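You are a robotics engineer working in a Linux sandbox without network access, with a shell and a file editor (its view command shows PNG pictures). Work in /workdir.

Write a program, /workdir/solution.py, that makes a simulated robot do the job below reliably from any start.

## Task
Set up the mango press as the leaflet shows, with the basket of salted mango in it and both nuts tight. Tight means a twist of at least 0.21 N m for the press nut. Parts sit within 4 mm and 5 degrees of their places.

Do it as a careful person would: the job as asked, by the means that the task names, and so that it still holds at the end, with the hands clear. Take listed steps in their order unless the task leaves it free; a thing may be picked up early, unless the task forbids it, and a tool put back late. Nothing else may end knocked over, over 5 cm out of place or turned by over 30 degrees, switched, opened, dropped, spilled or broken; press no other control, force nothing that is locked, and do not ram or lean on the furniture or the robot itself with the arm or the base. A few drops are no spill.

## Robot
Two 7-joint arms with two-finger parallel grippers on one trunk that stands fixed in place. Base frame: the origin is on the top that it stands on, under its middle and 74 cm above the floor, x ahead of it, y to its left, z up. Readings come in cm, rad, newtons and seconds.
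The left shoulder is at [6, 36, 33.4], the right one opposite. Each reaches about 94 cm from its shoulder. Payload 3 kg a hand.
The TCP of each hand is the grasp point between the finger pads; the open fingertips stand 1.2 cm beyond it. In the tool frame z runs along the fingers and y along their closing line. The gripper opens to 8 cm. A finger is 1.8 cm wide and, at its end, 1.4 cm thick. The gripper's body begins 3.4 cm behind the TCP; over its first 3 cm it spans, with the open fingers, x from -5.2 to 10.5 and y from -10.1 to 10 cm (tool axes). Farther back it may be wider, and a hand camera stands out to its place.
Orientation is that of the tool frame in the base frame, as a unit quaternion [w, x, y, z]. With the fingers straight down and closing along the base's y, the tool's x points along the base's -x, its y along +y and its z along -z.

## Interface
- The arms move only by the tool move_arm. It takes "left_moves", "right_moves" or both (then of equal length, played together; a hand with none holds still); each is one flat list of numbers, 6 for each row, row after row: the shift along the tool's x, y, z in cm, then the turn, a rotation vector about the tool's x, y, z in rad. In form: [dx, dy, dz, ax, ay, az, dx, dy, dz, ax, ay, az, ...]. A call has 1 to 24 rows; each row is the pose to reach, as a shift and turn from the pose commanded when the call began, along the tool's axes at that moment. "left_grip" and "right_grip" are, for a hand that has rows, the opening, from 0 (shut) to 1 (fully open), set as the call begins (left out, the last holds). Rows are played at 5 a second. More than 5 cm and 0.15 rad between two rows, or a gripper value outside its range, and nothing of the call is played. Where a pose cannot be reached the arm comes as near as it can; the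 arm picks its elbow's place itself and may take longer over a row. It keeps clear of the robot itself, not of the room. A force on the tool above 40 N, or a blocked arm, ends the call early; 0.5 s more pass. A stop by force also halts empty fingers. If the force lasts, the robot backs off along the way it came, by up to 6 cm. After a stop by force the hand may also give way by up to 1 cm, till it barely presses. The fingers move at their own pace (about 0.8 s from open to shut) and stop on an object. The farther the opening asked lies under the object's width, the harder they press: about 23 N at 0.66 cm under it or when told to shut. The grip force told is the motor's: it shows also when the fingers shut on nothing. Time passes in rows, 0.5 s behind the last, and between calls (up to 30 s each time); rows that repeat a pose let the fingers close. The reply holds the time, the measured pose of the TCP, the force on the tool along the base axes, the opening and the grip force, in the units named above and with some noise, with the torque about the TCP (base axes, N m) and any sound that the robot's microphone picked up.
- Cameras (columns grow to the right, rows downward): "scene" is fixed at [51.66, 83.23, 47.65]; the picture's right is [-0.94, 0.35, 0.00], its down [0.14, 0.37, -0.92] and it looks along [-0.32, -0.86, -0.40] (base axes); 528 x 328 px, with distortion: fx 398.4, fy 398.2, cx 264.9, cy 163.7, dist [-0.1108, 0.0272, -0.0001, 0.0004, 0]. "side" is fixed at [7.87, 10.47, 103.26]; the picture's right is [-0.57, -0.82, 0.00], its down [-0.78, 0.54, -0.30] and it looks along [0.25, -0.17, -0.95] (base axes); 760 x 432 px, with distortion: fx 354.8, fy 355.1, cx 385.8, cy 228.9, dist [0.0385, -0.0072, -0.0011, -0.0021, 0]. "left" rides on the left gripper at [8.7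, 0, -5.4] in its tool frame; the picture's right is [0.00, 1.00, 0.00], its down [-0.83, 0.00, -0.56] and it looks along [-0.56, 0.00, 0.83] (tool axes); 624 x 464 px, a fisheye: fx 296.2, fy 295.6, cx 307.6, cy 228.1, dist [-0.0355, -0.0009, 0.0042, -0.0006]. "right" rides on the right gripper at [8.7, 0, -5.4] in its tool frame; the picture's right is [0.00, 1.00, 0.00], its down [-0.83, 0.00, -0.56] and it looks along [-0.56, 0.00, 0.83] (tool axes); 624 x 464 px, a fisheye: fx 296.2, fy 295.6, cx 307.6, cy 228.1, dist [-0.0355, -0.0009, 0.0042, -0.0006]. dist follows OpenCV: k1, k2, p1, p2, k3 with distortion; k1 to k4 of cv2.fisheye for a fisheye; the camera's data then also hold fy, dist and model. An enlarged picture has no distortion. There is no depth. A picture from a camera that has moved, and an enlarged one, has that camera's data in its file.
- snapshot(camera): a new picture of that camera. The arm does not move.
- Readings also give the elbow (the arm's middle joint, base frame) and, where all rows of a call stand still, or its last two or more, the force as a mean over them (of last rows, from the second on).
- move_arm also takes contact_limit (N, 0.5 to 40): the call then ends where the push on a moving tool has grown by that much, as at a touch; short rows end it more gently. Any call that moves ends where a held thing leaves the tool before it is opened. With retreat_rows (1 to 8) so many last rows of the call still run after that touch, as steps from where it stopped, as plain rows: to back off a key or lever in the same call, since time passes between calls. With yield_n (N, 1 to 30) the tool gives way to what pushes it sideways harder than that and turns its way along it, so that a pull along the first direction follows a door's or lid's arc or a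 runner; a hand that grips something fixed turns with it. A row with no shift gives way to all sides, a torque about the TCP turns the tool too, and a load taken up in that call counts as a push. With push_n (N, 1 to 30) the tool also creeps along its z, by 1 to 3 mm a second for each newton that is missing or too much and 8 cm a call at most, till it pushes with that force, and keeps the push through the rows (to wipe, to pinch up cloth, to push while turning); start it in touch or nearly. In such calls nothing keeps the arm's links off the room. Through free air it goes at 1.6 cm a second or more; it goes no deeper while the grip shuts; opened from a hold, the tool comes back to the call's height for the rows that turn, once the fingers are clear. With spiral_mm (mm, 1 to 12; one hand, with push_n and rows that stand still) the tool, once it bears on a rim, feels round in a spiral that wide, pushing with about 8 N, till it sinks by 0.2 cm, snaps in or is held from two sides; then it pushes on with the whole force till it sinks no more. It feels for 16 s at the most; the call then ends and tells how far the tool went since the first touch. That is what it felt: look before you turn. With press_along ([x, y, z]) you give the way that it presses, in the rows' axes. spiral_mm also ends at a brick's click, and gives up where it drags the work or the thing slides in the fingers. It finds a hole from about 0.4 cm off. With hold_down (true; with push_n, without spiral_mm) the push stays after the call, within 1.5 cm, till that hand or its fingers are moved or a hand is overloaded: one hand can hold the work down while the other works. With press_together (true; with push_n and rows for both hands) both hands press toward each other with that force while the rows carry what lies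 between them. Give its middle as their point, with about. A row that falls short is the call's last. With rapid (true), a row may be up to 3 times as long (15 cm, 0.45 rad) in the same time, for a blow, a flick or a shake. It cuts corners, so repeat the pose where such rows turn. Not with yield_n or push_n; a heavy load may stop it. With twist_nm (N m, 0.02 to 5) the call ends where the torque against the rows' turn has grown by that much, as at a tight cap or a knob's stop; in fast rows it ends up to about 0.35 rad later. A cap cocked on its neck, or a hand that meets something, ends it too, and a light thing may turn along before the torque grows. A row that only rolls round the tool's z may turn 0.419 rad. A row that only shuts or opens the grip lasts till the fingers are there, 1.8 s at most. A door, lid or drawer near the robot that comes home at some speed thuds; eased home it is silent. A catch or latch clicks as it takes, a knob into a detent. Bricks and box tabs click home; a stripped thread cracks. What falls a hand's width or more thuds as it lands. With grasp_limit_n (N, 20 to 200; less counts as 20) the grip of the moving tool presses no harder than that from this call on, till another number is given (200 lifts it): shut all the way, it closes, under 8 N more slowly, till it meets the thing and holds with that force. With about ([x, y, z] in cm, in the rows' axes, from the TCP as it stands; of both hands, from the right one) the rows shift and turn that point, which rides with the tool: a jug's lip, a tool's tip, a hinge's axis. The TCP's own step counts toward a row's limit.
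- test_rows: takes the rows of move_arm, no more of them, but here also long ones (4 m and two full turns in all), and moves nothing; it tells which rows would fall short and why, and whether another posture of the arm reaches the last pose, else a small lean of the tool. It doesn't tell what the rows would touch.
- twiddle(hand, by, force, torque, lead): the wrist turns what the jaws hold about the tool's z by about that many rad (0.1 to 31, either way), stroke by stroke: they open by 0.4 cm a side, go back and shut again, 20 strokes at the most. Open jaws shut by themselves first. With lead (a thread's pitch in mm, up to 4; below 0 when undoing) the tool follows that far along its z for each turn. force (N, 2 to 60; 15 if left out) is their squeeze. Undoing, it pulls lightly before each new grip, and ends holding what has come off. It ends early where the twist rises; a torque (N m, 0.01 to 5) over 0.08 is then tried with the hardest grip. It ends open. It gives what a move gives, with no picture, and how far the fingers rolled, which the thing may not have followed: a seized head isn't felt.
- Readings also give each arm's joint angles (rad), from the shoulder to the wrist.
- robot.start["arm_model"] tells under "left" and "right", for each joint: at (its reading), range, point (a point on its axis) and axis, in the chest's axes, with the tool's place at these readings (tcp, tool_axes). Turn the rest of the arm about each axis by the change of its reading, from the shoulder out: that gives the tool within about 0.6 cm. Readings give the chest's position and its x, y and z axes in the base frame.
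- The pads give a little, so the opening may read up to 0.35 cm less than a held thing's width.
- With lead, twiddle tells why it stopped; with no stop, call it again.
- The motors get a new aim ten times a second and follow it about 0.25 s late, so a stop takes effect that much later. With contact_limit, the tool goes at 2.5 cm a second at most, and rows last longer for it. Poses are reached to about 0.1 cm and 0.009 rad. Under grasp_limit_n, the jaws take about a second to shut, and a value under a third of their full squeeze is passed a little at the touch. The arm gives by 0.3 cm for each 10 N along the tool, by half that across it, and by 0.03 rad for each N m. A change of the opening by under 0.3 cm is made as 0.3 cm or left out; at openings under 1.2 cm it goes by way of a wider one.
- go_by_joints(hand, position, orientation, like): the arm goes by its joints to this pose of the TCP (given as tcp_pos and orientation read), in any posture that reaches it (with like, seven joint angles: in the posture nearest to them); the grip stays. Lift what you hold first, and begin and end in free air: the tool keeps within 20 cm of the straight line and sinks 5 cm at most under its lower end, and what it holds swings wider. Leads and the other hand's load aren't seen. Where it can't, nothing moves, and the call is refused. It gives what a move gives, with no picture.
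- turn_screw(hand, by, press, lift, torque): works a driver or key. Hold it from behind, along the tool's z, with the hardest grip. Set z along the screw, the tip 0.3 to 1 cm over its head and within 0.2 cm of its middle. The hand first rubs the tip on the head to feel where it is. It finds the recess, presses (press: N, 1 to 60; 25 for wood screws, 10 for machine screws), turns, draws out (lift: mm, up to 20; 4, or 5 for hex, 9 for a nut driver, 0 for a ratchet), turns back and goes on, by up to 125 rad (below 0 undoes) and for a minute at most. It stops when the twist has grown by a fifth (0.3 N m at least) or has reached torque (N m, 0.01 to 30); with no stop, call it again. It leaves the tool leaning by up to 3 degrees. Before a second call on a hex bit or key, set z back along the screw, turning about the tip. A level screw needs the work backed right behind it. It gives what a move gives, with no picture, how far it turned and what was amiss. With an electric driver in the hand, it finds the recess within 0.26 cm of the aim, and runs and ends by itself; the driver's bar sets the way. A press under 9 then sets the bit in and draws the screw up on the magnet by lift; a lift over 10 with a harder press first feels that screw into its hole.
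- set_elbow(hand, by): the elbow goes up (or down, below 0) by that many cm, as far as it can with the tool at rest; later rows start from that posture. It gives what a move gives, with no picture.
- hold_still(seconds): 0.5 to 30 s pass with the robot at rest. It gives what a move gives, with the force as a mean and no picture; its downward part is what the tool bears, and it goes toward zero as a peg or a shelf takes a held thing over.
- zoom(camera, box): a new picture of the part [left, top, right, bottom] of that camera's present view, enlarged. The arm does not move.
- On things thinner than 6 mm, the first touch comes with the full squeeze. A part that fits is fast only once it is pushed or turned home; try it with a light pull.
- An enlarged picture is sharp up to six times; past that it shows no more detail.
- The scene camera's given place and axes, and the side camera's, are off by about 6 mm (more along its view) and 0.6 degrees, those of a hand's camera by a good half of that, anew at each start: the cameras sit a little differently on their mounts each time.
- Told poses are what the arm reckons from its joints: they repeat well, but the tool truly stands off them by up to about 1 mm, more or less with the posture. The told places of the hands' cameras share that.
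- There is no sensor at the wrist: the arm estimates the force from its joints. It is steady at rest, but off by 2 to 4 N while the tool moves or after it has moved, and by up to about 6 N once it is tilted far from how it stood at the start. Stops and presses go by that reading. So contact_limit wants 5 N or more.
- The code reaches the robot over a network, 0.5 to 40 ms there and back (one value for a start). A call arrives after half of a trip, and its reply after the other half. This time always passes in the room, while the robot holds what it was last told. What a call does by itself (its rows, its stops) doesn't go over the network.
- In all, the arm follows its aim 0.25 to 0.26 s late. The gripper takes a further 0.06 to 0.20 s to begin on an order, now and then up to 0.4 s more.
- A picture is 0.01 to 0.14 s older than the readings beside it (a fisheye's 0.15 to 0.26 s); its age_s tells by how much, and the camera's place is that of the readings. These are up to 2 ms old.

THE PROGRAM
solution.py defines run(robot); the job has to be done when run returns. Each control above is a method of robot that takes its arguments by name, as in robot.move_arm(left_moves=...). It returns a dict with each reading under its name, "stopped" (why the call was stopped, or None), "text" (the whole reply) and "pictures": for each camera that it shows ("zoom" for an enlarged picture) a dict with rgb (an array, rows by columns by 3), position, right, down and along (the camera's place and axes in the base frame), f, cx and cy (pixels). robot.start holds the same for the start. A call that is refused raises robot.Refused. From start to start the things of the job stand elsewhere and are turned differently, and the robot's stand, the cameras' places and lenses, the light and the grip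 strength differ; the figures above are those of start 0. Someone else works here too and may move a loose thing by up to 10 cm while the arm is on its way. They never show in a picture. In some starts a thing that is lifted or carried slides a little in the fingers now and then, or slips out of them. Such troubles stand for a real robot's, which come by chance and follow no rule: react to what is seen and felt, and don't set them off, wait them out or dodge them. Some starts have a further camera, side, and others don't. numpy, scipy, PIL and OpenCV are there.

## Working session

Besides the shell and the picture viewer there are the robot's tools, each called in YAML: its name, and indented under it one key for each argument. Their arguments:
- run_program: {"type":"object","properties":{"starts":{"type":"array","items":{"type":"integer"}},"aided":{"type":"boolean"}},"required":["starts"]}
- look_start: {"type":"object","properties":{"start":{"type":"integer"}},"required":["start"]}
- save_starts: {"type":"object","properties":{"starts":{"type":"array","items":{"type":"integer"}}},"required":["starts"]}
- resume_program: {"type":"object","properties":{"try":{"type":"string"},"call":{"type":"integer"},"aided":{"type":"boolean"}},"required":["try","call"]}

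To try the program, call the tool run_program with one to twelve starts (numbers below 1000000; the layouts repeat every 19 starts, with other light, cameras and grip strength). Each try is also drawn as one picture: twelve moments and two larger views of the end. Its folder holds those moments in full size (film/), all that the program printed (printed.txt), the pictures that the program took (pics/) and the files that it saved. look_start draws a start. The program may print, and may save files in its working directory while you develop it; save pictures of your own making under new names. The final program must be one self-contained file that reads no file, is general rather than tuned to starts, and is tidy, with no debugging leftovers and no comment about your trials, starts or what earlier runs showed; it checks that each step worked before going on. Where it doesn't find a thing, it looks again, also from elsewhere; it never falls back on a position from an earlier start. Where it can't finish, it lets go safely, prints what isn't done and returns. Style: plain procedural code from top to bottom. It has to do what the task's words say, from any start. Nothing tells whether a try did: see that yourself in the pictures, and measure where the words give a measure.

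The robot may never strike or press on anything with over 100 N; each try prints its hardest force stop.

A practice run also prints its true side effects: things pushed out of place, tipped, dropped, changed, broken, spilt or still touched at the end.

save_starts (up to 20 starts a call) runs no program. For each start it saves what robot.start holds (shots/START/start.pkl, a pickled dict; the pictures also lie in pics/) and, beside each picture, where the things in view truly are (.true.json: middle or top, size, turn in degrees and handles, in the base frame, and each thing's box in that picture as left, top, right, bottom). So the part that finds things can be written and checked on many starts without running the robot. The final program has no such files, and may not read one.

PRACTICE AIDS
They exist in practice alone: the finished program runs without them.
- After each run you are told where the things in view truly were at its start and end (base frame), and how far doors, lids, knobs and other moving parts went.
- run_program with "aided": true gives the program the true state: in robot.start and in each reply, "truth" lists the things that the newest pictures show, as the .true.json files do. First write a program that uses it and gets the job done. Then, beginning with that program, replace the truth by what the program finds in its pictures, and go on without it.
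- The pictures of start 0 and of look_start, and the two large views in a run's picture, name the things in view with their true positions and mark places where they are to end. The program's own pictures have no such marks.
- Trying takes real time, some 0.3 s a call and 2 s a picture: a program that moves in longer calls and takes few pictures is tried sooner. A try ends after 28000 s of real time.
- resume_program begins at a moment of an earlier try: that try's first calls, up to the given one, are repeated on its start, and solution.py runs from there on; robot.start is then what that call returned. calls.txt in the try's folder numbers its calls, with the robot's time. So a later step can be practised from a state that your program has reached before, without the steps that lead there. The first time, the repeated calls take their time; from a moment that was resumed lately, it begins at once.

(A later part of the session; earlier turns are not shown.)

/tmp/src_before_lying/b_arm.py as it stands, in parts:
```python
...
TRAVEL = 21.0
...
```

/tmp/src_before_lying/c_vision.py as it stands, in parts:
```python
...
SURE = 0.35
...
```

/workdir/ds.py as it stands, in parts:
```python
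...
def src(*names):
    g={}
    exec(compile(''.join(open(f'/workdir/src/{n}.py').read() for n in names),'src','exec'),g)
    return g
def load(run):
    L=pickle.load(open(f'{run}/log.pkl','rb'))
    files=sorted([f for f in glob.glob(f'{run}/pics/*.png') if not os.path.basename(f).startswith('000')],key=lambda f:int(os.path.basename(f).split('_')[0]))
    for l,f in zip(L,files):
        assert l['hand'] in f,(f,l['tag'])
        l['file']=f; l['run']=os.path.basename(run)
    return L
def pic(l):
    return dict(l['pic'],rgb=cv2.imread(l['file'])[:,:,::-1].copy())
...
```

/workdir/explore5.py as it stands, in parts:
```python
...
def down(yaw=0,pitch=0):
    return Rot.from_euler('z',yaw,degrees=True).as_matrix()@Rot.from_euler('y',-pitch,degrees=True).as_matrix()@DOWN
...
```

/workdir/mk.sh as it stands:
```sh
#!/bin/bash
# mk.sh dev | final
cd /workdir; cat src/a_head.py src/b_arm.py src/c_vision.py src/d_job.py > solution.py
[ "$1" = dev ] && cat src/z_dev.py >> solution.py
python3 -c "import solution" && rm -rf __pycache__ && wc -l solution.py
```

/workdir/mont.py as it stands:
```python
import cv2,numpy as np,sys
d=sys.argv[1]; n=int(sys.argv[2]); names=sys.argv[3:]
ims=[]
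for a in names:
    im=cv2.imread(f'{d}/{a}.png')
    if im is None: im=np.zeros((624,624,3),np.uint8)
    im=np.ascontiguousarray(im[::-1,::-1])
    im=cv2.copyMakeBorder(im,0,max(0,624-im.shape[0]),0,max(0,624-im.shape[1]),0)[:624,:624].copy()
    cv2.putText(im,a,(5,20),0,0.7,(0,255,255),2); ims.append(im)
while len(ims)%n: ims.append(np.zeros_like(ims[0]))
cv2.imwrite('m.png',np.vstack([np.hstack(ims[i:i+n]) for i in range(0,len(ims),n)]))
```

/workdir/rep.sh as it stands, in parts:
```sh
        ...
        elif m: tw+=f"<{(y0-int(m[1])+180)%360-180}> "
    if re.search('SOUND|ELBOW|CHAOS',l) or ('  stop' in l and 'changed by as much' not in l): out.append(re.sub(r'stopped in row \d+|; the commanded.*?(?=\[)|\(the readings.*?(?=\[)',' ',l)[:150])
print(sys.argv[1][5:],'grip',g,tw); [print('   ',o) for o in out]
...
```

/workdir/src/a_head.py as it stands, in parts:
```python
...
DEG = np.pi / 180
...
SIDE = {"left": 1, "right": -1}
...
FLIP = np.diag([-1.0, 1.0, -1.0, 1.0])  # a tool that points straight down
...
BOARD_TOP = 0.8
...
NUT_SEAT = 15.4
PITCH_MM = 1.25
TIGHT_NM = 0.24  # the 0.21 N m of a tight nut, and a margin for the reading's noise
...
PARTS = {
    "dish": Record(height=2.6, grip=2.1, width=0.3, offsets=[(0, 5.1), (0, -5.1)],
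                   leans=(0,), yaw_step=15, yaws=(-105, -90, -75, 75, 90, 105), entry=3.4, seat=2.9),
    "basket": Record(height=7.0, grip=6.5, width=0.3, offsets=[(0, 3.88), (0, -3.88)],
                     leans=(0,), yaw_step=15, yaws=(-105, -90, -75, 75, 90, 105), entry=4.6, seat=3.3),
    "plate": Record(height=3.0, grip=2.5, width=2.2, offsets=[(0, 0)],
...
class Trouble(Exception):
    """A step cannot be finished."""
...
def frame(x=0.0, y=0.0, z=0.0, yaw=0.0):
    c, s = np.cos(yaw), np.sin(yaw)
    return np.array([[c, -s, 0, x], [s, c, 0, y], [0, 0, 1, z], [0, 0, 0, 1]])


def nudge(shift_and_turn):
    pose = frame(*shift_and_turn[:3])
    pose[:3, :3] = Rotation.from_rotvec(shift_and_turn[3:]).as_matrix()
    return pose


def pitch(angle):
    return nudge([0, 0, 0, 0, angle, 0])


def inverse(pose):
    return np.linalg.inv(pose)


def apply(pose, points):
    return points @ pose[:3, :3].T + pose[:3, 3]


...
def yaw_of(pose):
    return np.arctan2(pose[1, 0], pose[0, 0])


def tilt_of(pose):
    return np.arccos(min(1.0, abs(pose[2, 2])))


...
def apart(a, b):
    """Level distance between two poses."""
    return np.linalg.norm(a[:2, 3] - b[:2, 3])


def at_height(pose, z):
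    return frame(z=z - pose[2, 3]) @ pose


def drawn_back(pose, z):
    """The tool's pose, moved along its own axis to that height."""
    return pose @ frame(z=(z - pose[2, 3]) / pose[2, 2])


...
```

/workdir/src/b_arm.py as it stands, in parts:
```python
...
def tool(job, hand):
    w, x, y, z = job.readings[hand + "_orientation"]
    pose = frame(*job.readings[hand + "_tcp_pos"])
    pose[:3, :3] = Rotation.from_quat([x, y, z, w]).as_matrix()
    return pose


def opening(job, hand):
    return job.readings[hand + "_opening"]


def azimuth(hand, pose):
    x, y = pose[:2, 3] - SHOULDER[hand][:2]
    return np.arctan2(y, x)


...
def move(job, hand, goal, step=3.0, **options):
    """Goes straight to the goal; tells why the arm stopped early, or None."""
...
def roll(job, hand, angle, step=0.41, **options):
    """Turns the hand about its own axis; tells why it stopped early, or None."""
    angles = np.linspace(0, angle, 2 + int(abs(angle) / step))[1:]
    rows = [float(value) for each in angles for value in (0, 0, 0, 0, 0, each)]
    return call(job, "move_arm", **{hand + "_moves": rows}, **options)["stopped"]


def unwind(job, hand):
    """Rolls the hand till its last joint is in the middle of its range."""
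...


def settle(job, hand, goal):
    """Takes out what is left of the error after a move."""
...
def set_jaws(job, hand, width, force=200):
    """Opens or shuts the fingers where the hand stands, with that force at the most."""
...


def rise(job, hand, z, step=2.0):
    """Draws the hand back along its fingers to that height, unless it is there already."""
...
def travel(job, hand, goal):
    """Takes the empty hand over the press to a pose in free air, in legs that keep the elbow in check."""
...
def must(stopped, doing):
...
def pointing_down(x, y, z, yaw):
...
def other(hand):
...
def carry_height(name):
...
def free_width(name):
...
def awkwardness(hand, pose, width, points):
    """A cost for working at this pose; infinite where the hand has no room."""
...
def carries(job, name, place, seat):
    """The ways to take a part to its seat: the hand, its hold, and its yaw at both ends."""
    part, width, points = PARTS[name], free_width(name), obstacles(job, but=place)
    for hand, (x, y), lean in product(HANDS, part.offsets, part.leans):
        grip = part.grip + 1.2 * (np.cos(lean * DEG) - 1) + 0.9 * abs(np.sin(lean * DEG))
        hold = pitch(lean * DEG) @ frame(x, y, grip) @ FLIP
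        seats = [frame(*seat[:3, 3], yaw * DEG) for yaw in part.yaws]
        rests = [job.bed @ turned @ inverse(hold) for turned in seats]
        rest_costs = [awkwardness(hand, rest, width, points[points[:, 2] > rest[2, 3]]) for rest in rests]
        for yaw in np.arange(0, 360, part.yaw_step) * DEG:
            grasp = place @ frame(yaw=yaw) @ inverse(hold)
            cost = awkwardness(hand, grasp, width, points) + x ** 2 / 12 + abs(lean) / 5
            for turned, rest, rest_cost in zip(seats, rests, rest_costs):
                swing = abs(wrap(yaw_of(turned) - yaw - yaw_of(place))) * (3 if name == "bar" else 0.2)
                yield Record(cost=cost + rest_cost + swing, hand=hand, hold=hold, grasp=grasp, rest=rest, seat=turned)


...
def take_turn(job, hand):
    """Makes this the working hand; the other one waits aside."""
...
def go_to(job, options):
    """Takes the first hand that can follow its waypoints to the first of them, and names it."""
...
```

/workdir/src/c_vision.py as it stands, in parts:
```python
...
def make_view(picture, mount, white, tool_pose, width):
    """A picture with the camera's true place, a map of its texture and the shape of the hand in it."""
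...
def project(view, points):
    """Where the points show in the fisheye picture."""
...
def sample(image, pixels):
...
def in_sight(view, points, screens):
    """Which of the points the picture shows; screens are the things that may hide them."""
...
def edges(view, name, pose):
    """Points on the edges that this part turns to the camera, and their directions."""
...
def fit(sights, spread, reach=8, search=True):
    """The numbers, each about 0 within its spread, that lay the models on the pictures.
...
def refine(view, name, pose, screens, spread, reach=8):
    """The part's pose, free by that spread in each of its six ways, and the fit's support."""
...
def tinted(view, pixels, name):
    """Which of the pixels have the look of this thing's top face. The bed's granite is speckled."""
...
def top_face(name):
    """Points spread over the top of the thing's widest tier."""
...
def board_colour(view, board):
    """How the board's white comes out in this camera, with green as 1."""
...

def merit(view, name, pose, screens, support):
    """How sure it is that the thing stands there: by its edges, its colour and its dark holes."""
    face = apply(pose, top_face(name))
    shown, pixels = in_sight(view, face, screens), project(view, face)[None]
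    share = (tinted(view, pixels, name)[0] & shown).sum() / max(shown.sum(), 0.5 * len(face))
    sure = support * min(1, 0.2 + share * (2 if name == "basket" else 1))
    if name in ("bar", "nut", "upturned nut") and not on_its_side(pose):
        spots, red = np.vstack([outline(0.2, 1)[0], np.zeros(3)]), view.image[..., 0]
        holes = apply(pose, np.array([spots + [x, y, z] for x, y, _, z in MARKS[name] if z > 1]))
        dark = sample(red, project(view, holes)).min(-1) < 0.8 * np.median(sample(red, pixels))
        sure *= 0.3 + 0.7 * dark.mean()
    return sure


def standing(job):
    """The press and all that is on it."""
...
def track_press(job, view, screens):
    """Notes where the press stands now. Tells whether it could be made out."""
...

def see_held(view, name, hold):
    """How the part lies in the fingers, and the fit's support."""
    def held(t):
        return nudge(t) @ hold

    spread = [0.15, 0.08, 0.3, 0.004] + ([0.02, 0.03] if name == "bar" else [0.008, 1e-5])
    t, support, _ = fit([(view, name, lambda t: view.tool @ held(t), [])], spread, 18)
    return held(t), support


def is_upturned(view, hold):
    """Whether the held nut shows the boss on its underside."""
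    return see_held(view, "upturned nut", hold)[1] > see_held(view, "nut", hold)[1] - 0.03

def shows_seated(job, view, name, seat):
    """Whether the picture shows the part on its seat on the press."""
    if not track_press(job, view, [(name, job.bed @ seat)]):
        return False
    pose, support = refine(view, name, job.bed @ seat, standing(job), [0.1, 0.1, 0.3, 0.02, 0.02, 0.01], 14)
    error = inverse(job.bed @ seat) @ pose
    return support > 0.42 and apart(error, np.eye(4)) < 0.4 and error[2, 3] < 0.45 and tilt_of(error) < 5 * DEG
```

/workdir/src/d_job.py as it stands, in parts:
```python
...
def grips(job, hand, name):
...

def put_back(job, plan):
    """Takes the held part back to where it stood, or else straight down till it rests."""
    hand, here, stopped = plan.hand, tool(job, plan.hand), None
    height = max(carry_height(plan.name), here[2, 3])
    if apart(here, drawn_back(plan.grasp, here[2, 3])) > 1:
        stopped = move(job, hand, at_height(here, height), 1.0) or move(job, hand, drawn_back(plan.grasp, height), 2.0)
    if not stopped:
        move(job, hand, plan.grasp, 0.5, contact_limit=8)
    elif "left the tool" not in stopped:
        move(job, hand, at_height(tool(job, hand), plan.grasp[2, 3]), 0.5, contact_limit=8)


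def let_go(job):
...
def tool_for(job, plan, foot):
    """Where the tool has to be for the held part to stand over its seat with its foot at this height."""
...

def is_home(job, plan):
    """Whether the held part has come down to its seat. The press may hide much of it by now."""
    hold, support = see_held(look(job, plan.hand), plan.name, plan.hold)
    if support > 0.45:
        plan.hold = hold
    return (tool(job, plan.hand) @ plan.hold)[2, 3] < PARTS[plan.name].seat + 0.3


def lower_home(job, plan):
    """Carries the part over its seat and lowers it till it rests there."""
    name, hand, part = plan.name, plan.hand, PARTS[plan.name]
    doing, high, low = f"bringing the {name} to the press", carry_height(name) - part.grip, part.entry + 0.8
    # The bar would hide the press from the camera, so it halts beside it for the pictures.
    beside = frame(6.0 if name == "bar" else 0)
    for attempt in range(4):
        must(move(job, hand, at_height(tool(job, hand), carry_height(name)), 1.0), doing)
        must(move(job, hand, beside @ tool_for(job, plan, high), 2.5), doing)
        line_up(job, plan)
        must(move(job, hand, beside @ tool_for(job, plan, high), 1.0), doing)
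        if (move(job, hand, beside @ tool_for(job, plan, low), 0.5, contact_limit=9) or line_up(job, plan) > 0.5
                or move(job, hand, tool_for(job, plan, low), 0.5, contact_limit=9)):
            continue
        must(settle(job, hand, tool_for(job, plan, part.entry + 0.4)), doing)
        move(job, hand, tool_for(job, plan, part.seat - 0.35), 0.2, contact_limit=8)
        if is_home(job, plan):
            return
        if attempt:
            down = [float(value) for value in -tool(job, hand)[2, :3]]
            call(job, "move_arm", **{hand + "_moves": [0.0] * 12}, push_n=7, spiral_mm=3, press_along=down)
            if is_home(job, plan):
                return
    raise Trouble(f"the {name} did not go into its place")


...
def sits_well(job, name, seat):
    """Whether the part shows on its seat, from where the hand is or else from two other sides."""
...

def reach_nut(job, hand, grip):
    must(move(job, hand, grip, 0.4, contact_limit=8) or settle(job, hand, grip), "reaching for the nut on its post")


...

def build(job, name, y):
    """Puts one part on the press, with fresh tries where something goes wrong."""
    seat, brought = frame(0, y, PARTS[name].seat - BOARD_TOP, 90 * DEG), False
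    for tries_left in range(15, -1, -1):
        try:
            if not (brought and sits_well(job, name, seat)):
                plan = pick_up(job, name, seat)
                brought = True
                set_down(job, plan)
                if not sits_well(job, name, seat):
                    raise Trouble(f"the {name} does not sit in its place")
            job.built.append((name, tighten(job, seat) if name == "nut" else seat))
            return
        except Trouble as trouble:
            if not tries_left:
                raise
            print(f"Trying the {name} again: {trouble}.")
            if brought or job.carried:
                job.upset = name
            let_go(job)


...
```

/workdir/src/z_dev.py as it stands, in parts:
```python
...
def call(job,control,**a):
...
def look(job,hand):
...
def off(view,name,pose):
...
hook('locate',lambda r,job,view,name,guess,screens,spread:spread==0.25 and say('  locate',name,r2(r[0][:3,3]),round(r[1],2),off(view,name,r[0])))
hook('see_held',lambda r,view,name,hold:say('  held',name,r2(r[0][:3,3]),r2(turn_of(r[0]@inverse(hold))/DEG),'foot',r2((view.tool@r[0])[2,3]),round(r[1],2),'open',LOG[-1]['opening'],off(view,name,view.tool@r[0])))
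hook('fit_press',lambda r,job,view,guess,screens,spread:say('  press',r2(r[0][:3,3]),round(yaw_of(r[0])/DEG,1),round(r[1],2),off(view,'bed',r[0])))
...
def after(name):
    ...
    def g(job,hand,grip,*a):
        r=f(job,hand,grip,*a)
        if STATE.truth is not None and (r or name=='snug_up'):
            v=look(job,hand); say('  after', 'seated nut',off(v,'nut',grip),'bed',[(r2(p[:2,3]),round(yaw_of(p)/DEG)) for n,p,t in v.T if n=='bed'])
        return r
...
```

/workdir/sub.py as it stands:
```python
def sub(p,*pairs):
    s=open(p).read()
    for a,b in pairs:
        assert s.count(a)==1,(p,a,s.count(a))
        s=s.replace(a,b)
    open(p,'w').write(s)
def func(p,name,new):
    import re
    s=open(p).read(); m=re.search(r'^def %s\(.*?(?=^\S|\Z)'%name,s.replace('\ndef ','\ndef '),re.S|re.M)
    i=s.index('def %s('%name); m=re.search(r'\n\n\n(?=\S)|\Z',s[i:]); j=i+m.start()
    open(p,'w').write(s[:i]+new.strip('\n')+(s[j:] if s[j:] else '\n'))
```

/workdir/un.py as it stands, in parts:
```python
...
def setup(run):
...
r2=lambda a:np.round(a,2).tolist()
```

```bash
cd /workdir && for r in 032_start57 032_start59 047_start78 048_start76 048_start87; do echo $r; awk '/PLAN bar/{p=1} /PLAN nut/{p=0} p' runs/$r/log.txt | grep -v "locate\|no:\|grip\|go_by" | cut -c1-150 | sed 's/stopped in row/row/; s/the force on the tool changed by as much as was asked/touch/' | head -15; done
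```

```text
032_start57
[261 p32] PLAN bar left [23.81, -18.91, 2.2] -90 -> -90 lean 0 cost 3.8 room 2.1
[291 p35]   held bar [0.07, 0.03, 1.35] [-0.0, -0.17, 0.16] foot 19.74 0.66 open 2.74 err [0.06, 0.02, 0.04] tilt 0 yaw -90
[291 p35]   press [32.96, 3.25, 0.86] 0.3 0.63 err [-0.04, -0.05, 0.06] tilt 0 yaw 0
[294 p36]   held bar [0.07, 0.02, 1.39] [0.0, -0.17, -0.02] foot 17.33 0.75 open 2.74 err [0.01, 0.02, 0.03] tilt 1 yaw -90
[294 p36]   press [33.0, 3.25, 0.81] 0.3 0.63 err [-0.0, -0.05, 0.01] tilt 0 yaw 0
[303 p36]   stop move_arm row 13 (left hand): touch; the commanded pose now l [33.01, 3.17,
[304 p37]   held bar [0.09, 0.03, 1.4] [-0.01, -0.04, -0.0] foot 14.95 0.68 open 2.74 err [0.03, 0.07, 0.05] tilt 0 yaw -90
[308 p38]   held bar [0.1, 0.03, 1.39] [-0.01, -0.09, 0.05] foot 19.62 0.69 open 2.74 err [-0.02, 0.03, 0.02] tilt 0 yaw -90
[308 p38]   press [32.99, 3.27, 0.83] 0.3 0.64 err [-0.01, -0.03, 0.03] tilt 0 yaw 0
[311 p39]   held bar [0.08, 0.03, 1.37] [-0.0, -0.16, -0.05] foot 17.37 0.77 open 2.74 err [0.05, 0.07, 0.07] tilt 0 yaw -90
[311 p39]   press [32.98, 3.26, 0.82] 0.3 0.63 err [-0.02, -0.04, 0.02] tilt 0 yaw 0
[321 p39]   stop move_arm row 18 (left hand): touch; the commanded pose now l [33.0, 3.18, 
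[322 p40]   held bar [0.04, 0.02, 1.37] [0.01, 0.3, -0.03] foot 13.81 0.76 open 2.74 err [0.0, 0.03, 0.01] tilt 0 yaw -90
[325 p41]   press [33.0, 3.27, 0.89] 0.2 0.67 err [0.0, -0.03, 0.09] tilt 0 yaw 0
[325 p41]   seated bar [-0.09, -0.0, -0.14] 0.3 0.8 err [0.01, -0.02, -0.05] tilt 0 yaw -90
032_start59
[270 p32] PLAN bar left [23.78, -26.93, 2.2] -90 -> -90 lean 0 cost 4.7 room 2.7
[289 p34] LET GO the bar has been moved
[294 p34] PLAN bar left [24.19, -15.96, 2.24] -90 -> -90 lean 0 cost 4.4 room 1.6
[325 p37]   held bar [0.0, 0.15, 1.35] [-0.01, -0.0, -0.15] foot 19.63 0.71 open 2.74 err [0.23, 0.09, 0.03] tilt 0 yaw -90
[325 p37]   press [33.24, -1.72, 0.92] -0.2 0.56 err [0.24, -0.02, 0.12] tilt 0 yaw 0
[328 p38]   held bar [0.06, 0.15, 1.35] [0.0, -0.13, 0.01] foot 17.4 0.73 open 2.74 err [0.2, 0.1, 0.1] tilt 0 yaw -90
[328 p38]   press [33.25, -1.7, 0.92] -0.1 0.57 err [0.25, -0.0, 0.12] tilt 0 yaw 0
[336 p38]   stop move_arm row 6 (left hand): touch; the commanded pose now li [33.12, -1.73
[336 p39]   held bar [0.05, 0.15, 1.34] [0.0, -0.16, 0.1] foot 16.38 0.78 open 2.74 err [0.17, 0.13, 0.08] tilt 0 yaw -90
[340 p40]   held bar [0.04, 0.14, 1.34] [0.0, -0.03, 0.06] foot 19.74 0.72 open 2.74 err [0.17, 0.05, 0.04] tilt 0 yaw -91
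[340 p40]   press [33.18, -1.74, 0.9] -0.0 0.57 err [0.18, -0.04, 0.1] tilt 0 yaw 0
[344 p41]   held bar [0.08, 0.14, 1.35] [0.0, -0.02, -0.14] foot 17.41 0.72 open 2.74 err [0.18, 0.16, 0.01] tilt 0 yaw -90
[344 p41]   press [33.22, -1.7, 0.91] -0.1 0.57 err [0.22, -0.0, 0.11] tilt 0 yaw 0
[351 p41]   stop move_arm row 6 (left hand): touch; the commanded pose now li [33.11, -1.78
[352 p42]   held bar [0.07, 0.16, 1.37] [0.01, -0.01, -0.02] foot 16.35 0.75 open 2.74 err [0.16, 0.1, 0.05] tilt 0 yaw -90
047_start78
[344 p38] PLAN bar left [23.77, -27.0, 2.2] -90 -> -90 lean 0 cost 4.7 room 2.6
[379 p41]   held bar [3.24, -0.01, 1.23] [-0.0, -0.21, -0.27] foot 19.79 0.78 open 2.73 err [0.03, -0.09, 0.09] tilt 0 yaw -90
[379 p41]   press [33.02, -1.84, 0.88] -0.2 0.58 err [0.02, -0.14, 0.08] tilt 0 yaw 0
[383 p42]   held bar [3.28, -0.02, 1.24] [-0.01, -0.12, -0.01] foot 17.36 0.78 open 2.73 err [-0.03, 0.0, 0.06] tilt 1 yaw -90
[383 p42]   press [33.03, -1.86, 0.89] -0.5 0.57 err [0.03, -0.16, 0.09] tilt 0 yaw 0
[389 p42]   stop move_arm row 5 (left hand): touch; the commanded pose now li [33.03, -5.21
[390 p43]   held bar [3.22, -0.02, 1.25] [-0.01, -0.2, -0.05] foot 16.52 0.75 open 2.73 err [-0.03, -0.02, 0.12] tilt 0 yaw -91
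[394 p44]   held bar [3.26, 0.02, 1.27] [-0.01, 0.03, 0.13] foot 19.68 0.78 open 2.73 err [0.04, 0.0, 0.08] tilt 0 yaw -90
[394 p44]   press [33.03, -1.84, 0.87] -0.3 0.57 err [0.03, -0.14, 0.07] tilt 0 yaw 0
[397 p45]   held bar [3.24, -0.0, 1.24] [-0.02, 0.04, -0.1] foot 17.44 0.78 open 2.73 err [0.01, -0.02, 0.14] tilt 1 yaw -90
[397 p45]   press [33.05, -1.88, 0.9] -0.5 0.56 err [0.05, -0.18, 0.1] tilt 0 yaw 0
[405 p45]   stop move_arm row 11 (left hand): touch; the commanded pose now l [32.96, -5.07
[406 p46]   held bar [3.24, 0.02, 1.27] [0.0, -0.04, 0.08] foot 15.07 0.76 open 2.73 err [0.01, -0.01, 0.07] tilt 1 yaw -90
[409 p46]   stop move_arm row 2 (left hand): it sank and bears again, or is held from two sides; the commanded pose is now th [32.97, -5.01
[409 p46] move_arm {'left_moves': [0.0, 0.0, 0.0, 0.0, 0.0, 0.0, 0.0, 0.0, 0.0, 0.0, 0.0, 0.0], 'push_n': 7, 'spiral_mm': 3, 'press_along': [-0.014127
048_start76
[267 p32] PLAN bar left [23.9, -18.85, 2.2] -90 -> -90 lean 0 cost 3.8 room 2.1
[300 p35]   held bar [0.06, 0.13, 1.31] [0.0, 0.22, 0.09] foot 19.83 0.74 open 2.73 err [0.13, 0.04, 0.03] tilt 0 yaw -90
[300 p35]   press [33.1, 3.27, 0.8] 0.1 0.63 err [0.1, -0.03, -0.0] tilt 0 yaw 0
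[303 p36]   held bar [0.08, 0.11, 1.3] [0.0, -0.04, 0.0] foot 17.26 0.72 open 2.73 err [0.17, 0.05, 0.06] tilt 0 yaw -90
[303 p36]   press [33.09, 3.27, 0.78] 0.2 0.6 err [0.09, -0.03, -0.02] tilt 0 yaw 0
[310 p36]   stop move_arm row 6 (left hand): touch; the commanded pose now li [32.97, 3.15,
[311 p37]   held bar [0.07, 0.1, 1.32] [-0.01, -0.08, 0.05] foot 16.32 0.75 open 2.73 err [0.09, 0.02, 0.02] tilt 0 yaw -90
[315 p38]   held bar [0.07, 0.11, 1.27] [0.0, 0.04, -0.04] foot 19.56 0.75 open 2.73 err [0.17, 0.01, 0.06] tilt 0 yaw -90
[315 p38]   press [33.08, 3.25, 0.8] 0.2 0.61 err [0.08, -0.05, -0.0] tilt 0 yaw 0
[318 p39]   held bar [0.1, 0.13, 1.32] [-0.0, -0.04, -0.01] foot 17.27 0.73 open 2.73 err [0.1, 0.08, 0.07] tilt 0 yaw -90
[318 p39]   press [33.1, 3.28, 0.78] 0.1 0.61 err [0.1, -0.02, -0.02] tilt 0 yaw 0
[326 p39]   stop move_arm row 13 (left hand): touch; the commanded pose now l [33.01, 3.21,
[328 p40]   held bar [0.07, 0.13, 1.29] [0.0, -0.5, 0.01] foot 14.92 0.74 open 2.73 err [0.14, 0.07, 0.02] tilt 1 yaw -90
[335 p40]   stop move_arm row 2 (left hand): it sank and bears again, or is held from two sides; the commanded pose is now th [32.96, 3.33,
[335 p40] move_arm {'left_moves': [0.0, 0.0, 0.0, 0.0, 0.0, 0.0, 0.0, 0.0, 0.0, 0.0, 0.0, 0.0], 'push_n': 7, 'spiral_mm': 3, 'press_along': [0.0070740
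048_start87
[273 p32] PLAN bar left [23.79, -18.86, 2.2] -90 -> -90 lean 0 cost 4.3 room 2.1
[308 p35]   held bar [0.1, 0.14, 1.27] [-0.0, -0.15, -0.02] foot 19.84 0.69 open 2.77 err [0.03, -0.01, 0.04] tilt 1 yaw -90
[308 p35]   press [33.03, 3.28, 0.78] 0.1 0.53 err [0.03, -0.02, -0.02] tilt 0 yaw 0
[311 p36]   held bar [0.13, 0.14, 1.28] [0.01, 0.12, 0.0] foot 17.3 0.65 open 2.77 err [0.12, -0.0, 0.1] tilt 1 yaw -90
[311 p36]   press [33.04, 3.28, 0.81] 0.1 0.55 err [0.04, -0.02, 0.01] tilt 0 yaw 0
[318 p36]   stop move_arm row 6 (left hand): touch; the commanded pose now li [32.92, 3.16,
[319 p37]   held bar [0.12, 0.15, 1.28] [-0.01, -0.03, -0.05] foot 16.3 0.68 open 2.77 err [0.07, 0.09, 0.0] tilt 0 yaw -90
[323 p38]   held bar [0.1, 0.14, 1.27] [-0.01, -0.19, -0.02] foot 19.58 0.67 open 2.77 err [0.07, 0.03, 0.08] tilt 0 yaw -90
[323 p38]   press [33.04, 3.28, 0.81] 0.1 0.54 err [0.04, -0.02, 0.01] tilt 0 yaw 0
[326 p39]   held bar [0.09, 0.14, 1.27] [0.0, 0.08, 0.16] foot 17.37 0.66 open 2.77 err [0.08, 0.03, 0.07] tilt 0 yaw -90
[326 p39]   press [33.06, 3.26, 0.82] 0.1 0.55 err [0.06, -0.04, 0.02] tilt 0 yaw 0
[336 p39]   stop move_arm row 18 (left hand): touch; the commanded pose now l [32.95, 3.21,
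[337 p40]   held bar [0.07, 0.12, 1.26] [0.0, -0.08, 0.05] foot 13.85 0.7 open 2.77 err [0.08, -0.01, 0.05] tilt 0 yaw -90
[341 p41]   press [33.09, 3.3, 0.88] 0.0 0.62 err [0.09, 0.0, 0.08] tilt 0 yaw 0
[341 p41]   seated bar [-0.05, 0.01, -0.11] 0.3 0.81 err [0.08, -0.05, -0.03] tilt 0 yaw -90
```

```bash
cd /workdir && cat > t_axis.py <<'E'
import ds,glob,numpy as np,os,pickle
globals().update(ds.src('a_head','b_arm','c_vision','d_job'))
D=[]
for run in sorted(glob.glob('runs/04[78]*')+glob.glob('runs/050*')):
    L=ds.load(run)
    if len(L)<20: continue
    for k,(a,b) in enumerate(zip(L,L[1:])):
        if len(a['built'])>=5 and (a['tag']=='tighten' or a['tag']=='sits_well' and L[k-1]['tag']=='g'):
            v=make_view(ds.pic(a),a['mount'],np.ones(3),a['tool'],a['opening'])
            y=POST if len(a['built'])==5 else -POST; z=16.1 if a['tag']=='tighten' else 15.4
            job=Record(bed=a['bed'],built=a['built']); seat=frame(0,y,z-BOARD_TOP,90*DEG)
            track_press(job,v,[('nut',job.bed@seat)]); P=job.bed@seat
            T=min([p for n,p,t in a['T'] if n=='nut'],key=lambda p:apart(p,P))
            q,s=refine(v,'nut',at_height(P,z),[],[.15,.15,.02,0,0,0],14); q2,s2=refine(v,'nut',at_height(P,15.75),[],[.15,.15,.35,0,0,0],18)
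            loc=lambda d:(a['tool'][:3,:3].T@d[:3,3])
            D.append(np.r_[loc(P-T)[:2],loc(q-T)[:2],s,loc(q2-T),s2,loc(P-q)[:2]])
D=np.array(D); np.set_printoptions(precision=2,suppress=True,linewidth=160); print(len(D),'press-T xy | nut-T xy s | freez xyz s | press-nut xy'); print(np.percentile(D,[0,10,50,90,100],axis=0))
E
python3 t_axis.py
```

```text
54 press-T xy | nut-T xy s | freez xyz s | press-nut xy
[[-0.24 -0.17 -0.23 -0.18  0.51 -0.19 -0.16 -0.26  0.54 -0.11 -0.08]
 [-0.17 -0.13 -0.18 -0.12  0.55 -0.12 -0.12 -0.17  0.6  -0.05 -0.05]
 [-0.06  0.02 -0.1   0.01  0.59  0.01  0.01 -0.11  0.65  0.05 -0.01]
 [ 0.09  0.12  0.05  0.14  0.65  0.13  0.12 -0.05  0.69  0.13  0.04]
 [ 0.27  0.21  0.14  0.18  0.69  0.25  0.18 -0.03  0.7   0.17  0.07]]
```

```bash
cd /workdir && python3 mont.py runs/049_start102/pics 4 429_right 436_right 441_right 528_right 532_right 539_right 567_right 574_right && python3 -c "
import cv2; im=cv2.imread('m.png'); im=__import__('numpy').vstack([im[:464],im[624:624+464]]); cv2.imwrite('m.png',cv2.resize(im,None,fx=.66,fy=.66))"; sed -n 378,432p runs/049_start102/calls.txt | awk '{printf "%s:%s:%s ", $1,$2,substr($4,1,4)} END{print ""}'
```

```text
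378:633.8:move 379:634.8:hold 380:634.9:snap 381:637.1:move 382:637.9:move 383:638.6:move 384:639.4:move 385:641.0:move 386:644.2:move 387:645.2:hold 388:645.3:snap 389:646.1:move 390:647.5:move 391:649.6:hold 392:650.9:move 393:652.0:hold 394:652.0:snap 395:652.2:test 396:654.3:move 397:655.1:move 398:656.1:hold 399:656.1:snap 400:657.0:move 401:657.8:move 402:658.5:move 403:661.1:move 404:661.8:move 405:662.6:move 406:663.3:move 407:725.6:twid 408:726.7:move 409:728.1:move 410:729.2:move 411:730.1:move 412:730.9:move 413:731.6:move 414:799.5:twid 415:800.7:move 416:801.9:move 417:803.0:move 418:803.8:move 419:804.5:move 420:805.2:move 421:834.7:twid 422:835.9:move 423:836.6:move 424:837.8:move 425:838.5:move 426:839.3:move 427:840.0:move 428:841.4:move 429:843.2:move 430:844.3:move 431:845.1:move 432:846.4:move 
```

View /workdir/m.png

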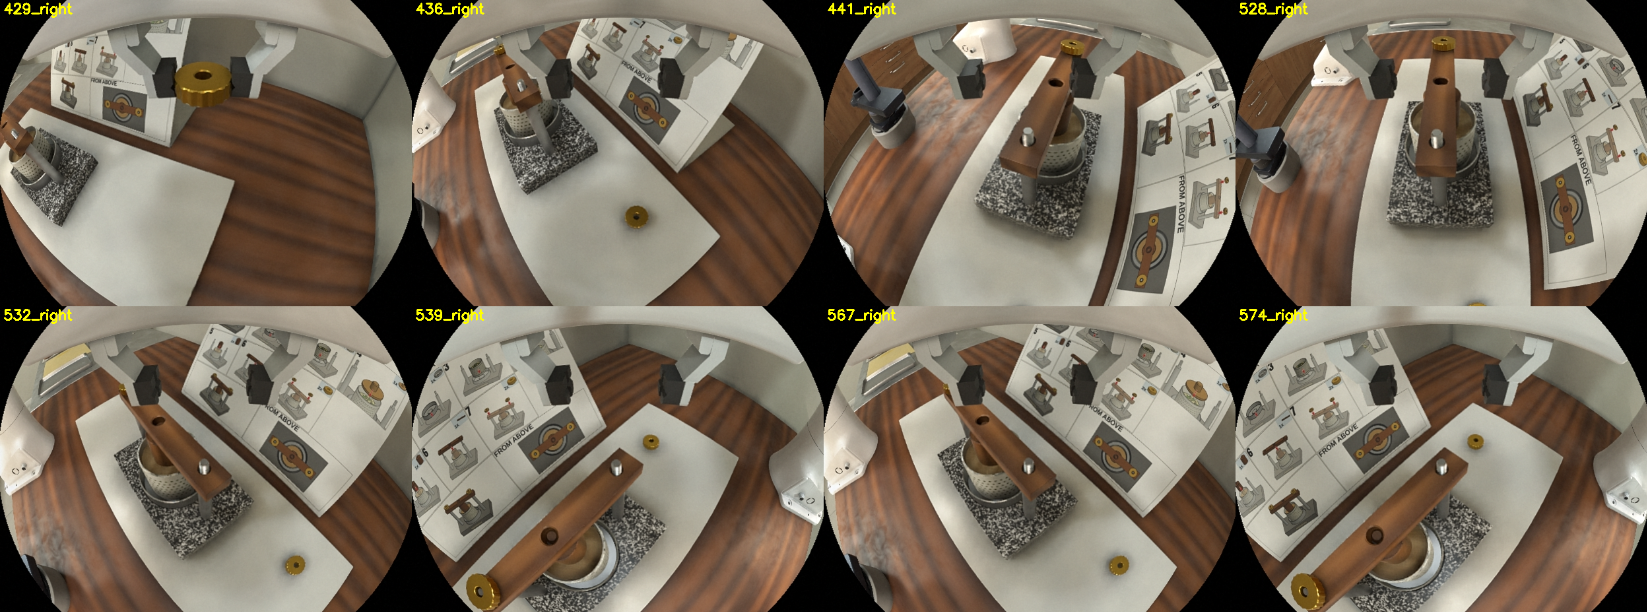

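```bash
cd /workdir
cat > t_seat.py <<'E'
import ds,glob,numpy as np,os,pickle,cv2
from multiprocessing import Pool
cv2.setNumThreads(1)
globals().update(ds.src('a_head','b_arm','c_vision','d_job'))
STEPS=[("dish", 0), ("basket", 0), ("plate", 0), ("block", 0), ("bar", 0), ("nut", POST), ("nut", -POST)]
def one(run):
    L=ds.load(run); out=[]
    if len(L)<20: return out
    mk=lambda l,w:make_view(ds.pic(l),l['mount'],w,l['tool'],l['opening'])
    white={l['hand']:board_colour(mk(l,1),L[10]['board']) for l in L[:2]}
    for k,a in enumerate(L):
        if k<8 or a['tag'] not in('sits_well','aim_grasp','tighten'): continue
        v=mk(a,white[a['hand']]); n=len(a['built']); built=list(a['built'])
        tests=[(n,built)]
        def seat(i): return frame(0,STEPS[i][1],PARTS[STEPS[i][0]].seat-BOARD_TOP,90*DEG)
        if a['tag']=='sits_well' and n<6: tests.append((n+1,built+[(STEPS[n][0],seat(n))]))
        for i,b in tests:
            name=STEPS[i][0]; job=Record(bed=a['bed'],built=b); S=seat(i)
            true=any(m==name and apart(p,job.bed@S)<1 and p[2,3]>2 for m,p,t in a['T'])
            if i==n and a['tag']!='aim_grasp' and not true: continue
            ok=track_press(job,v,[(name,job.bed@S)])
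            pose,support=refine(v,name,job.bed@S,standing(job),[0.1,0.1,0.3,0.02,0.02,0.01],14); e=inverse(job.bed@S)@pose
            face=apply(pose,top_face(name)); shown=in_sight(v,face,standing(job)); share=(tinted(v,project(v,face)[None],name)[0]&shown).sum()/max(shown.sum(),.5*len(face))
            geo=ok and apart(e,np.eye(4))<.4 and e[2,3]<.45 and tilt_of(e)<5*DEG
            out.append((name,true,geo,support,share,apart(v.tool,pose),run[5:],k+1))
    return out
if __name__=='__main__':
    with Pool(2) as P: R=[x for o in P.map(one,sorted(glob.glob('runs/04[78]*')+glob.glob('runs/050*')),1) for x in o]
    pickle.dump(R,open('seat.pkl','wb'))
    for name in PARTS:
        T=[r for r in R if r[0]==name and r[1]]; F=[r for r in R if r[0]==name and not r[1] and r[2]]
        print(name,'true',len(T),'geo',sum(r[2] for r in T),'sup',np.percentile([r[3] for r in T],[0,10,50]).round(2),'share',np.percentile([r[4] for r in T],[0,10,50]).round(2),
              '| false',len(F),'sup>.42:',[(round(float(r[3]),2),round(float(r[4]),2),round(r[5])) for r in F if r[3]>.42][:8],'max',round(max([r[3] for r in F]+[0]),2))
E
time OMP_NUM_THREADS=1 python3 t_seat.py
```

```text
dish true 18 geo 18 sup [0.57 0.61 0.71] share [1. 1. 1.] | false 37 sup>.42: [] max 0.28
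basket true 18 geo 18 sup [0.51 0.53 0.6 ] share [0.4  0.41 0.43] | false 64 sup>.42: [] max 0.31
plate true 18 geo 18 sup [0.54 0.57 0.61] share [0. 0. 0.] | false 57 sup>.42: [] max 0.34
block true 18 geo 18 sup [0.46 0.54 0.6 ] share [0.69 0.86 1.  ] | false 38 sup>.42: [] max 0.28
bar true 18 geo 18 sup [0.76 0.76 0.79] share [1. 1. 1.] | false 25 sup>.42: [] max 0.36
nut true 108 geo 108 sup [0.53 0.6  0.65] share [0.27 1.   1.  ] | false 117 sup>.42: [] max 0.34
real	0m42.224s
user	1m16.422s
sys	0m1.348s
```

```bash
cd /workdir && cat > t_102.py <<'E'
from un import *
job,V=setup('049_start102')
job.built=[(n,seat(n)) for n in('dish','basket','plate','block','bar')]+[('nut',at_height(seat('nut',POST),14.6))]
for f in ('436','441','528','532'):
    v=V(f,4.9); S=seat('nut',-POST); ok=track_press(job,v,[('nut',job.bed@S)])
    pose,support=refine(v,'nut',job.bed@S,standing(job),[0.1,0.1,0.3,0.02,0.02,0.01],14); e=inverse(job.bed@S)@pose
    face=apply(pose,top_face('nut')); shown=in_sight(v,face,standing(job)); share=(tinted(v,project(v,face)[None],'nut')[0]&shown).sum()/max(shown.sum(),.5*len(face))
    p=apply(pose,edges(v,'nut',pose)[0])
    print(f,ok,r2(job.bed[:3,3]),r2(e[:3,3]),round(support,2),'share',round(share,2),'shown',shown.mean().round(2),in_sight(v,p,standing(job)).sum(),len(p),round(apart(v.tool,pose),1))
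E
python3 t_102.py
```

```text
436 True [32.94, 3.42, 0.81] [-0.03, 0.04, -0.41] 0.44 share 0.0 shown 0.0 16 56 12.7
441 True [32.99, 3.31, 0.81] [0.01, -0.19, -0.19] 0.18 share 0.0 shown 1.0 78 78 0.3
528 True [32.94, 3.05, 0.83] [0.02, 0.03, 0.08] 0.28 share 0.0 shown 1.0 78 78 0.2
532 True [32.9, 2.99, 0.75] [-0.01, -0.14, 0.65] 0.1 share 0.0 shown 1.0 72 72 0.1
```

```bash
cd /workdir && python3 - <<'E'
from sub import *
sub('src/c_vision.py',
('''    face = apply(pose, top_face(name))
    shown, pixels = in_sight(view, face, screens), project(view, face)[None]
    share = (tinted(view, pixels, name)[0] & shown).sum() / max(shown.sum(), 0.5 * len(face))
    sure = support * min(1, 0.2 + share * (2 if name == "basket" else 1))
''','''    sure = support * min(1, 0.2 + tint_share(view, name, pose, screens) * (2 if name == "basket" else 1))
'''),
('''        dark = sample(red, project(view, holes)).min(-1) < 0.8 * np.median(sample(red, pixels))
        sure *= 0.3 + 0.7 * dark.mean()
''','''        face = np.median(sample(red, project(view, apply(pose, top_face(name)))[None]))
        sure *= 0.3 + 0.7 * np.mean(sample(red, project(view, holes)).min(-1) < 0.8 * face)
'''),
('''def merit(view,''','''def tint_share(view, name, pose, screens):
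    """How much of the thing's top face shows, and in its own colour."""
    face = apply(pose, top_face(name))
    shown = in_sight(view, face, screens)
    return (tinted(view, project(view, face)[None], name)[0] & shown).sum() / max(shown.sum(), 0.5 * len(face))


def merit(view,'''),
('''    return support > 0.42 and apart(error, np.eye(4)) < 0.4 and error[2, 3] < 0.45 and tilt_of(error) < 5 * DEG
''','''    return (support > 0.42 and tint_share(view, name, pose, []) > 0.2
            and apart(error, np.eye(4)) < 0.4 and error[2, 3] < 0.45 and tilt_of(error) < 5 * DEG)
'''))
func('src/c_vision.py','see_held','''
def see_held(view, name, hold):
    """How the part lies in the fingers, and the fit's support. The long bar may have swivelled far."""
    def fitted(guess):
        t, support, _ = fit([(view, name, lambda t: view.tool @ nudge(t) @ guess, [])], spread, 18)
        return nudge(t) @ guess, support

    spread = [0.15, 0.08, 0.3, 0.004] + ([0.02, 0.03] if name == "bar" else [0.008, 1e-5])
    fits = [fitted(hold)]
    if name == "bar" and fits[0][1] < 0.6:
        fits += [fitted(pitch(angle) @ hold) for angle in np.arange(-28, 29, 4) * DEG]
    return max(fits, key=lambda each: each[1])
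''')
sub('src/b_arm.py',
('''            cost = awkwardness(hand, grasp, width, points) + x ** 2 / 12 + abs(lean) / 5
''','''            cost = awkwardness(hand, grasp, width, points) + x ** 2 / 12 + max(x, 0) / 4 + abs(lean) / 5
'''))
D='src/d_job.py'
func(D,'line_up','''
def measure_hold(plan, view, least):
    """Notes how the part lies in the fingers, if the fit has that support. Tells whether it has."""
    hold, support = see_held(view, plan.name, plan.hold)
    if support > least:
        plan.grasp, plan.hold = plan.grasp @ plan.hold @ inverse(hold), hold
    return support > least


def check_hold(job, plan):
    """Makes sure that the part is in the fingers and fit to be set down. Gives the picture."""
    view = look(job, plan.hand)
    if opening(job, plan.hand) < 0.04 or not measure_hold(plan, view, SURE) or tilt_of(plan.hold) > 26 * DEG:
        raise Trouble(f"the {plan.name} does not lie in the fingers as it should")
    return view


def lift_clear(job, plan, foot):
    """Lifts the held part to this height and levels it, till it shows level there."""
    for _ in range(3):
        part = tool(job, plan.hand) @ plan.hold
        level = frame(*part[:2, 3], foot, yaw_of(part))
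        must(move(job, plan.hand, level @ inverse(plan.hold), 1.0), f"lifting the {plan.name}")
        if tilt_of(check_hold(job, plan).tool @ plan.hold) < 3 * DEG:
            return
    raise Trouble(f"the {plan.name} hangs crooked")


def line_up(job, plan):
    """Measures the held part and the press in one picture. Tells how far the press has moved."""
    view, before = check_hold(job, plan), job.bed
    if not track_press(job, view, [(plan.name, view.tool @ plan.hold)]):
        raise Trouble("the press cannot be made out")
    return apart(job.bed, before)
''')
func(D,'is_home','''
def is_home(job, plan):
    """Whether the held part has come down to its seat. The press may hide much of it by now."""
    measure_hold(plan, look(job, plan.hand), 0.45)
    return (tool(job, plan.hand) @ plan.hold)[2, 3] < PARTS[plan.name].seat + 0.3
''')
sub(D,
('''        must(move(job, hand, at_height(tool(job, hand), carry_height(name)), 1.0), doing)
        must(move(job, hand, beside @ tool_for(job, plan, high), 2.5), doing)
''','''        lift_clear(job, plan, high)
        must(move(job, hand, beside @ tool_for(job, plan, high), 2.5), doing)
'''),
('''        if attempt:
            down''','''        if attempt and tilt_of(tool(job, hand) @ plan.hold) < 3 * DEG:
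            down'''))
func(D,'put_back','''
def put_back(job, plan):
    """Takes the held part back to where it stood, or else straight down till it rests."""
    hand, here, stopped = plan.hand, tool(job, plan.hand), None
    if apart(here, drawn_back(plan.grasp, here[2, 3])) > 1:
        height = max(carry_height(plan.name) + 3, here[2, 3])
        stopped = move(job, hand, at_height(here, height), 1.0) or move(job, hand, drawn_back(plan.grasp, height), 2.0)
    if not stopped:
        move(job, hand, frame(z=-0.1) @ plan.grasp, 0.5, contact_limit=8)
    elif "left the tool" not in stopped:
        move(job, hand, at_height(tool(job, hand), plan.grasp[2, 3]), 0.5, contact_limit=8)
''')
s=open(D).read(); i=s.index('def reach_nut('); j=s.index('def build(')
s=s[:i]+'''# ---------------------------------------------------------------- tightening

def nut_approach(job, hand, seat, yaw=0.0):
    """The tool's poses over the nut on its post and round it."""
    axis = job.bed @ seat
    yaw += azimuth(hand, axis) - SIDE[hand] * 60 * DEG
    return [pointing_down(*axis[:2, 3], z, yaw) for z in (TRAVEL, NUT_SEAT + 1.9)]


def reach_nut(job, hand, seat, yaw):
    """Lowers the open hand round the nut. The press stands loose and may creep, so it is measured each time."""
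    if not sits_well(job, "nut", seat):
        raise Trouble("the nut does not show on its post")
    above, grip = nut_approach(job, hand, seat, yaw)
    take_turn(job, hand)
    must(travel(job, hand, above) or move(job, hand, grip, 0.4, contact_limit=8) or settle(job, hand, grip),
         "reaching for the nut on its post")


def leave_nut(job, hand):
    set_jaws(job, hand, free_width("nut"))
    must(rise(job, hand, TRAVEL, 1.0) or unwind(job, hand), "leaving the nut")


def run_down(job, hand, seat, angle):
    """Turns the nut on by that angle. Tells whether the twist rose to that of a tight nut."""
    reach_nut(job, hand, seat, 0.0)
    stopped = call(job, "twiddle", hand=hand, by=angle, lead=PITCH_MM, torque=TIGHT_NM)["stopped"] or ""
    leave_nut(job, hand)
    return "twist" in stopped


def stroke(job, hand, seat, yaw, angle, step, **options):
    """Turns the nut with one grip, taken at that yaw; tells why the hand stopped early, or None."""
    reach_nut(job, hand, seat, yaw)
    set_jaws(job, hand, 0, force=30)
    stopped = roll(job, hand, angle, step, **options) if grips(job, hand, "nut") else "the fingers missed it"
    leave_nut(job, hand)
    return stopped


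def feels_tight(job, hand, seat, yaw):
    """Whether a slow stroke meets the twist of a tight nut."""
    return "torque" in (stroke(job, hand, seat, yaw, 0.8, 0.1, twist_nm=TIGHT_NM) or "")


def snug_up(job, hand, seat):
    """Adds a margin with quick strokes, which pass on more twist than slow ones before the pads slip."""
    for yaw in np.arange(6) * 0.17:
        must(stroke(job, hand, seat, yaw, 2.0, 0.41), "snugging the nut up")


def tighten(job, start):
    """Screws the nut down from the top of its post till it is felt tight. Gives its pose there."""
    seat = at_height(start, NUT_SEAT - BOARD_TOP)
    hand = go_to(job, [(hand, nut_approach(job, hand, seat)) for hand in (job.hand, other(job.hand))])
    if not hand:
        raise Trouble("neither hand can get at the nut on its post")
    set_jaws(job, hand, free_width("nut"))
    for pose in (start, (start + seat) / 2):
        run_down(job, hand, pose, 17.5)
    if not any(run_down(job, hand, seat, 7.0) or feels_tight(job, hand, seat, yaw) for yaw in np.arange(8) * 0.1):
        raise Trouble("the nut did not come down tight")
    snug_up(job, hand, seat)
    if not sits_well(job, "nut", seat):
        raise Trouble("the nut does not show on its seat")
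    return seat


# ---------------------------------------------------------------- the job

'''+s[j:]
open(D,'w').write(s)
sub('src/z_dev.py',("off(v,'nut',grip)","off(v,'nut',job.bed@grip)"))
E
rm watch; ./mk.sh dev; python3 - <<'E'
import ds,numpy as np
g=ds.src('a_head','b_arm'); globals().update(g)
a=pointing_down(0,0,0,0.5); print(yaw_of(a@frame(yaw=-.17)@FLIP))
E
cd /workdir; sed -i "s/share=(tinted.*/share=tint_share(v,name,pose,[])/" t_seat.py; OMP_NUM_THREADS=1 python3 t_seat.py; python3 t_107.py | head -6
```

```text
1396 solution.py
0.6699999999999999
dish true 18 geo 18 sup [0.57 0.61 0.71] share [1. 1. 1.] | false 37 sup>.42: [] max 0.28
basket true 18 geo 18 sup [0.51 0.53 0.6 ] share [0.4  0.41 0.43] | false 64 sup>.42: [] max 0.31
plate true 18 geo 18 sup [0.54 0.57 0.61] share [0.92 0.97 0.99] | false 57 sup>.42: [] max 0.34
block true 18 geo 18 sup [0.46 0.54 0.6 ] share [0.69 0.86 1.  ] | false 38 sup>.42: [] max 0.28
bar true 18 geo 18 sup [0.76 0.76 0.79] share [0.98 0.99 0.99] | false 25 sup>.42: [] max 0.36
nut true 108 geo 108 sup [0.53 0.6  0.65] share [0.27 1.   1.  ] | false 117 sup>.42: [] max 0.34
[33.07, 3.28, 0.8]
0.7620521509964568 (5.5, 0)
282 tool [39.32, -2.11, 20.97] bar [39.38, 3.44, 19.62] [-0.0, 0.0, -0.0] 0.76 wide [39.38, 3.44, 19.62] 0.0 0.76 bed True [33.17, 3.27, 0.82] -0.8
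287 tool [39.04, -2.26, 18.63] bar [39.1, 3.27, 17.26] [0.01, -0.08, -0.03] 0.77 wide [39.1, 3.27, 17.26] 0.0 0.77 bed True [33.23, 3.28, 0.84] -1.2
294 tool [33.1, -2.25, 16.06] bar [33.31, 3.4, 15.51] [-0.01, 7.66, 0.33] 0.74 wide [33.31, 3.06, 15.7] 9.8 0.37 bed True [33.27, 3.33, 0.8] -0.9
298 tool [38.89, -2.3, 20.91] bar [39.06, 2.76, 17.96] [-0.02, -20.81, -0.09] 0.78 wide [39.09, 3.29, 19.59] 0.4 0.3 bed True [34.77, -1.47, 0.87] 9.6
```

```bash
cd /workdir && python3 - <<'E'
from sub import *
sub('src/d_job.py',
('''    if opening(job, plan.hand) < 0.04 or not measure_hold(plan, view, SURE) or tilt_of(plan.hold) > 26 * DEG:
        raise''','''    held = opening(job, plan.hand) > 0.04 and measure_hold(plan, view, SURE)
    if not held or tilt_of(inverse(plan.first_hold) @ plan.hold) > 12 * DEG:
        raise'''))
sub('src/b_arm.py',
('''                yield Record(cost=cost + rest_cost + swing, hand=hand, hold=hold, grasp=grasp, rest=rest, seat=turned)
''','''                yield Record(cost=cost + rest_cost + swing, hand=hand, hold=hold, first_hold=hold,
                             grasp=grasp, rest=rest, seat=turned)
'''))
E
./mk.sh dev; awk 'length>120{print FILENAME": "FNR": "length}' src/[a-d]_[hajv]*.py | grep -v aided
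```

```text
1398 solution.py
```

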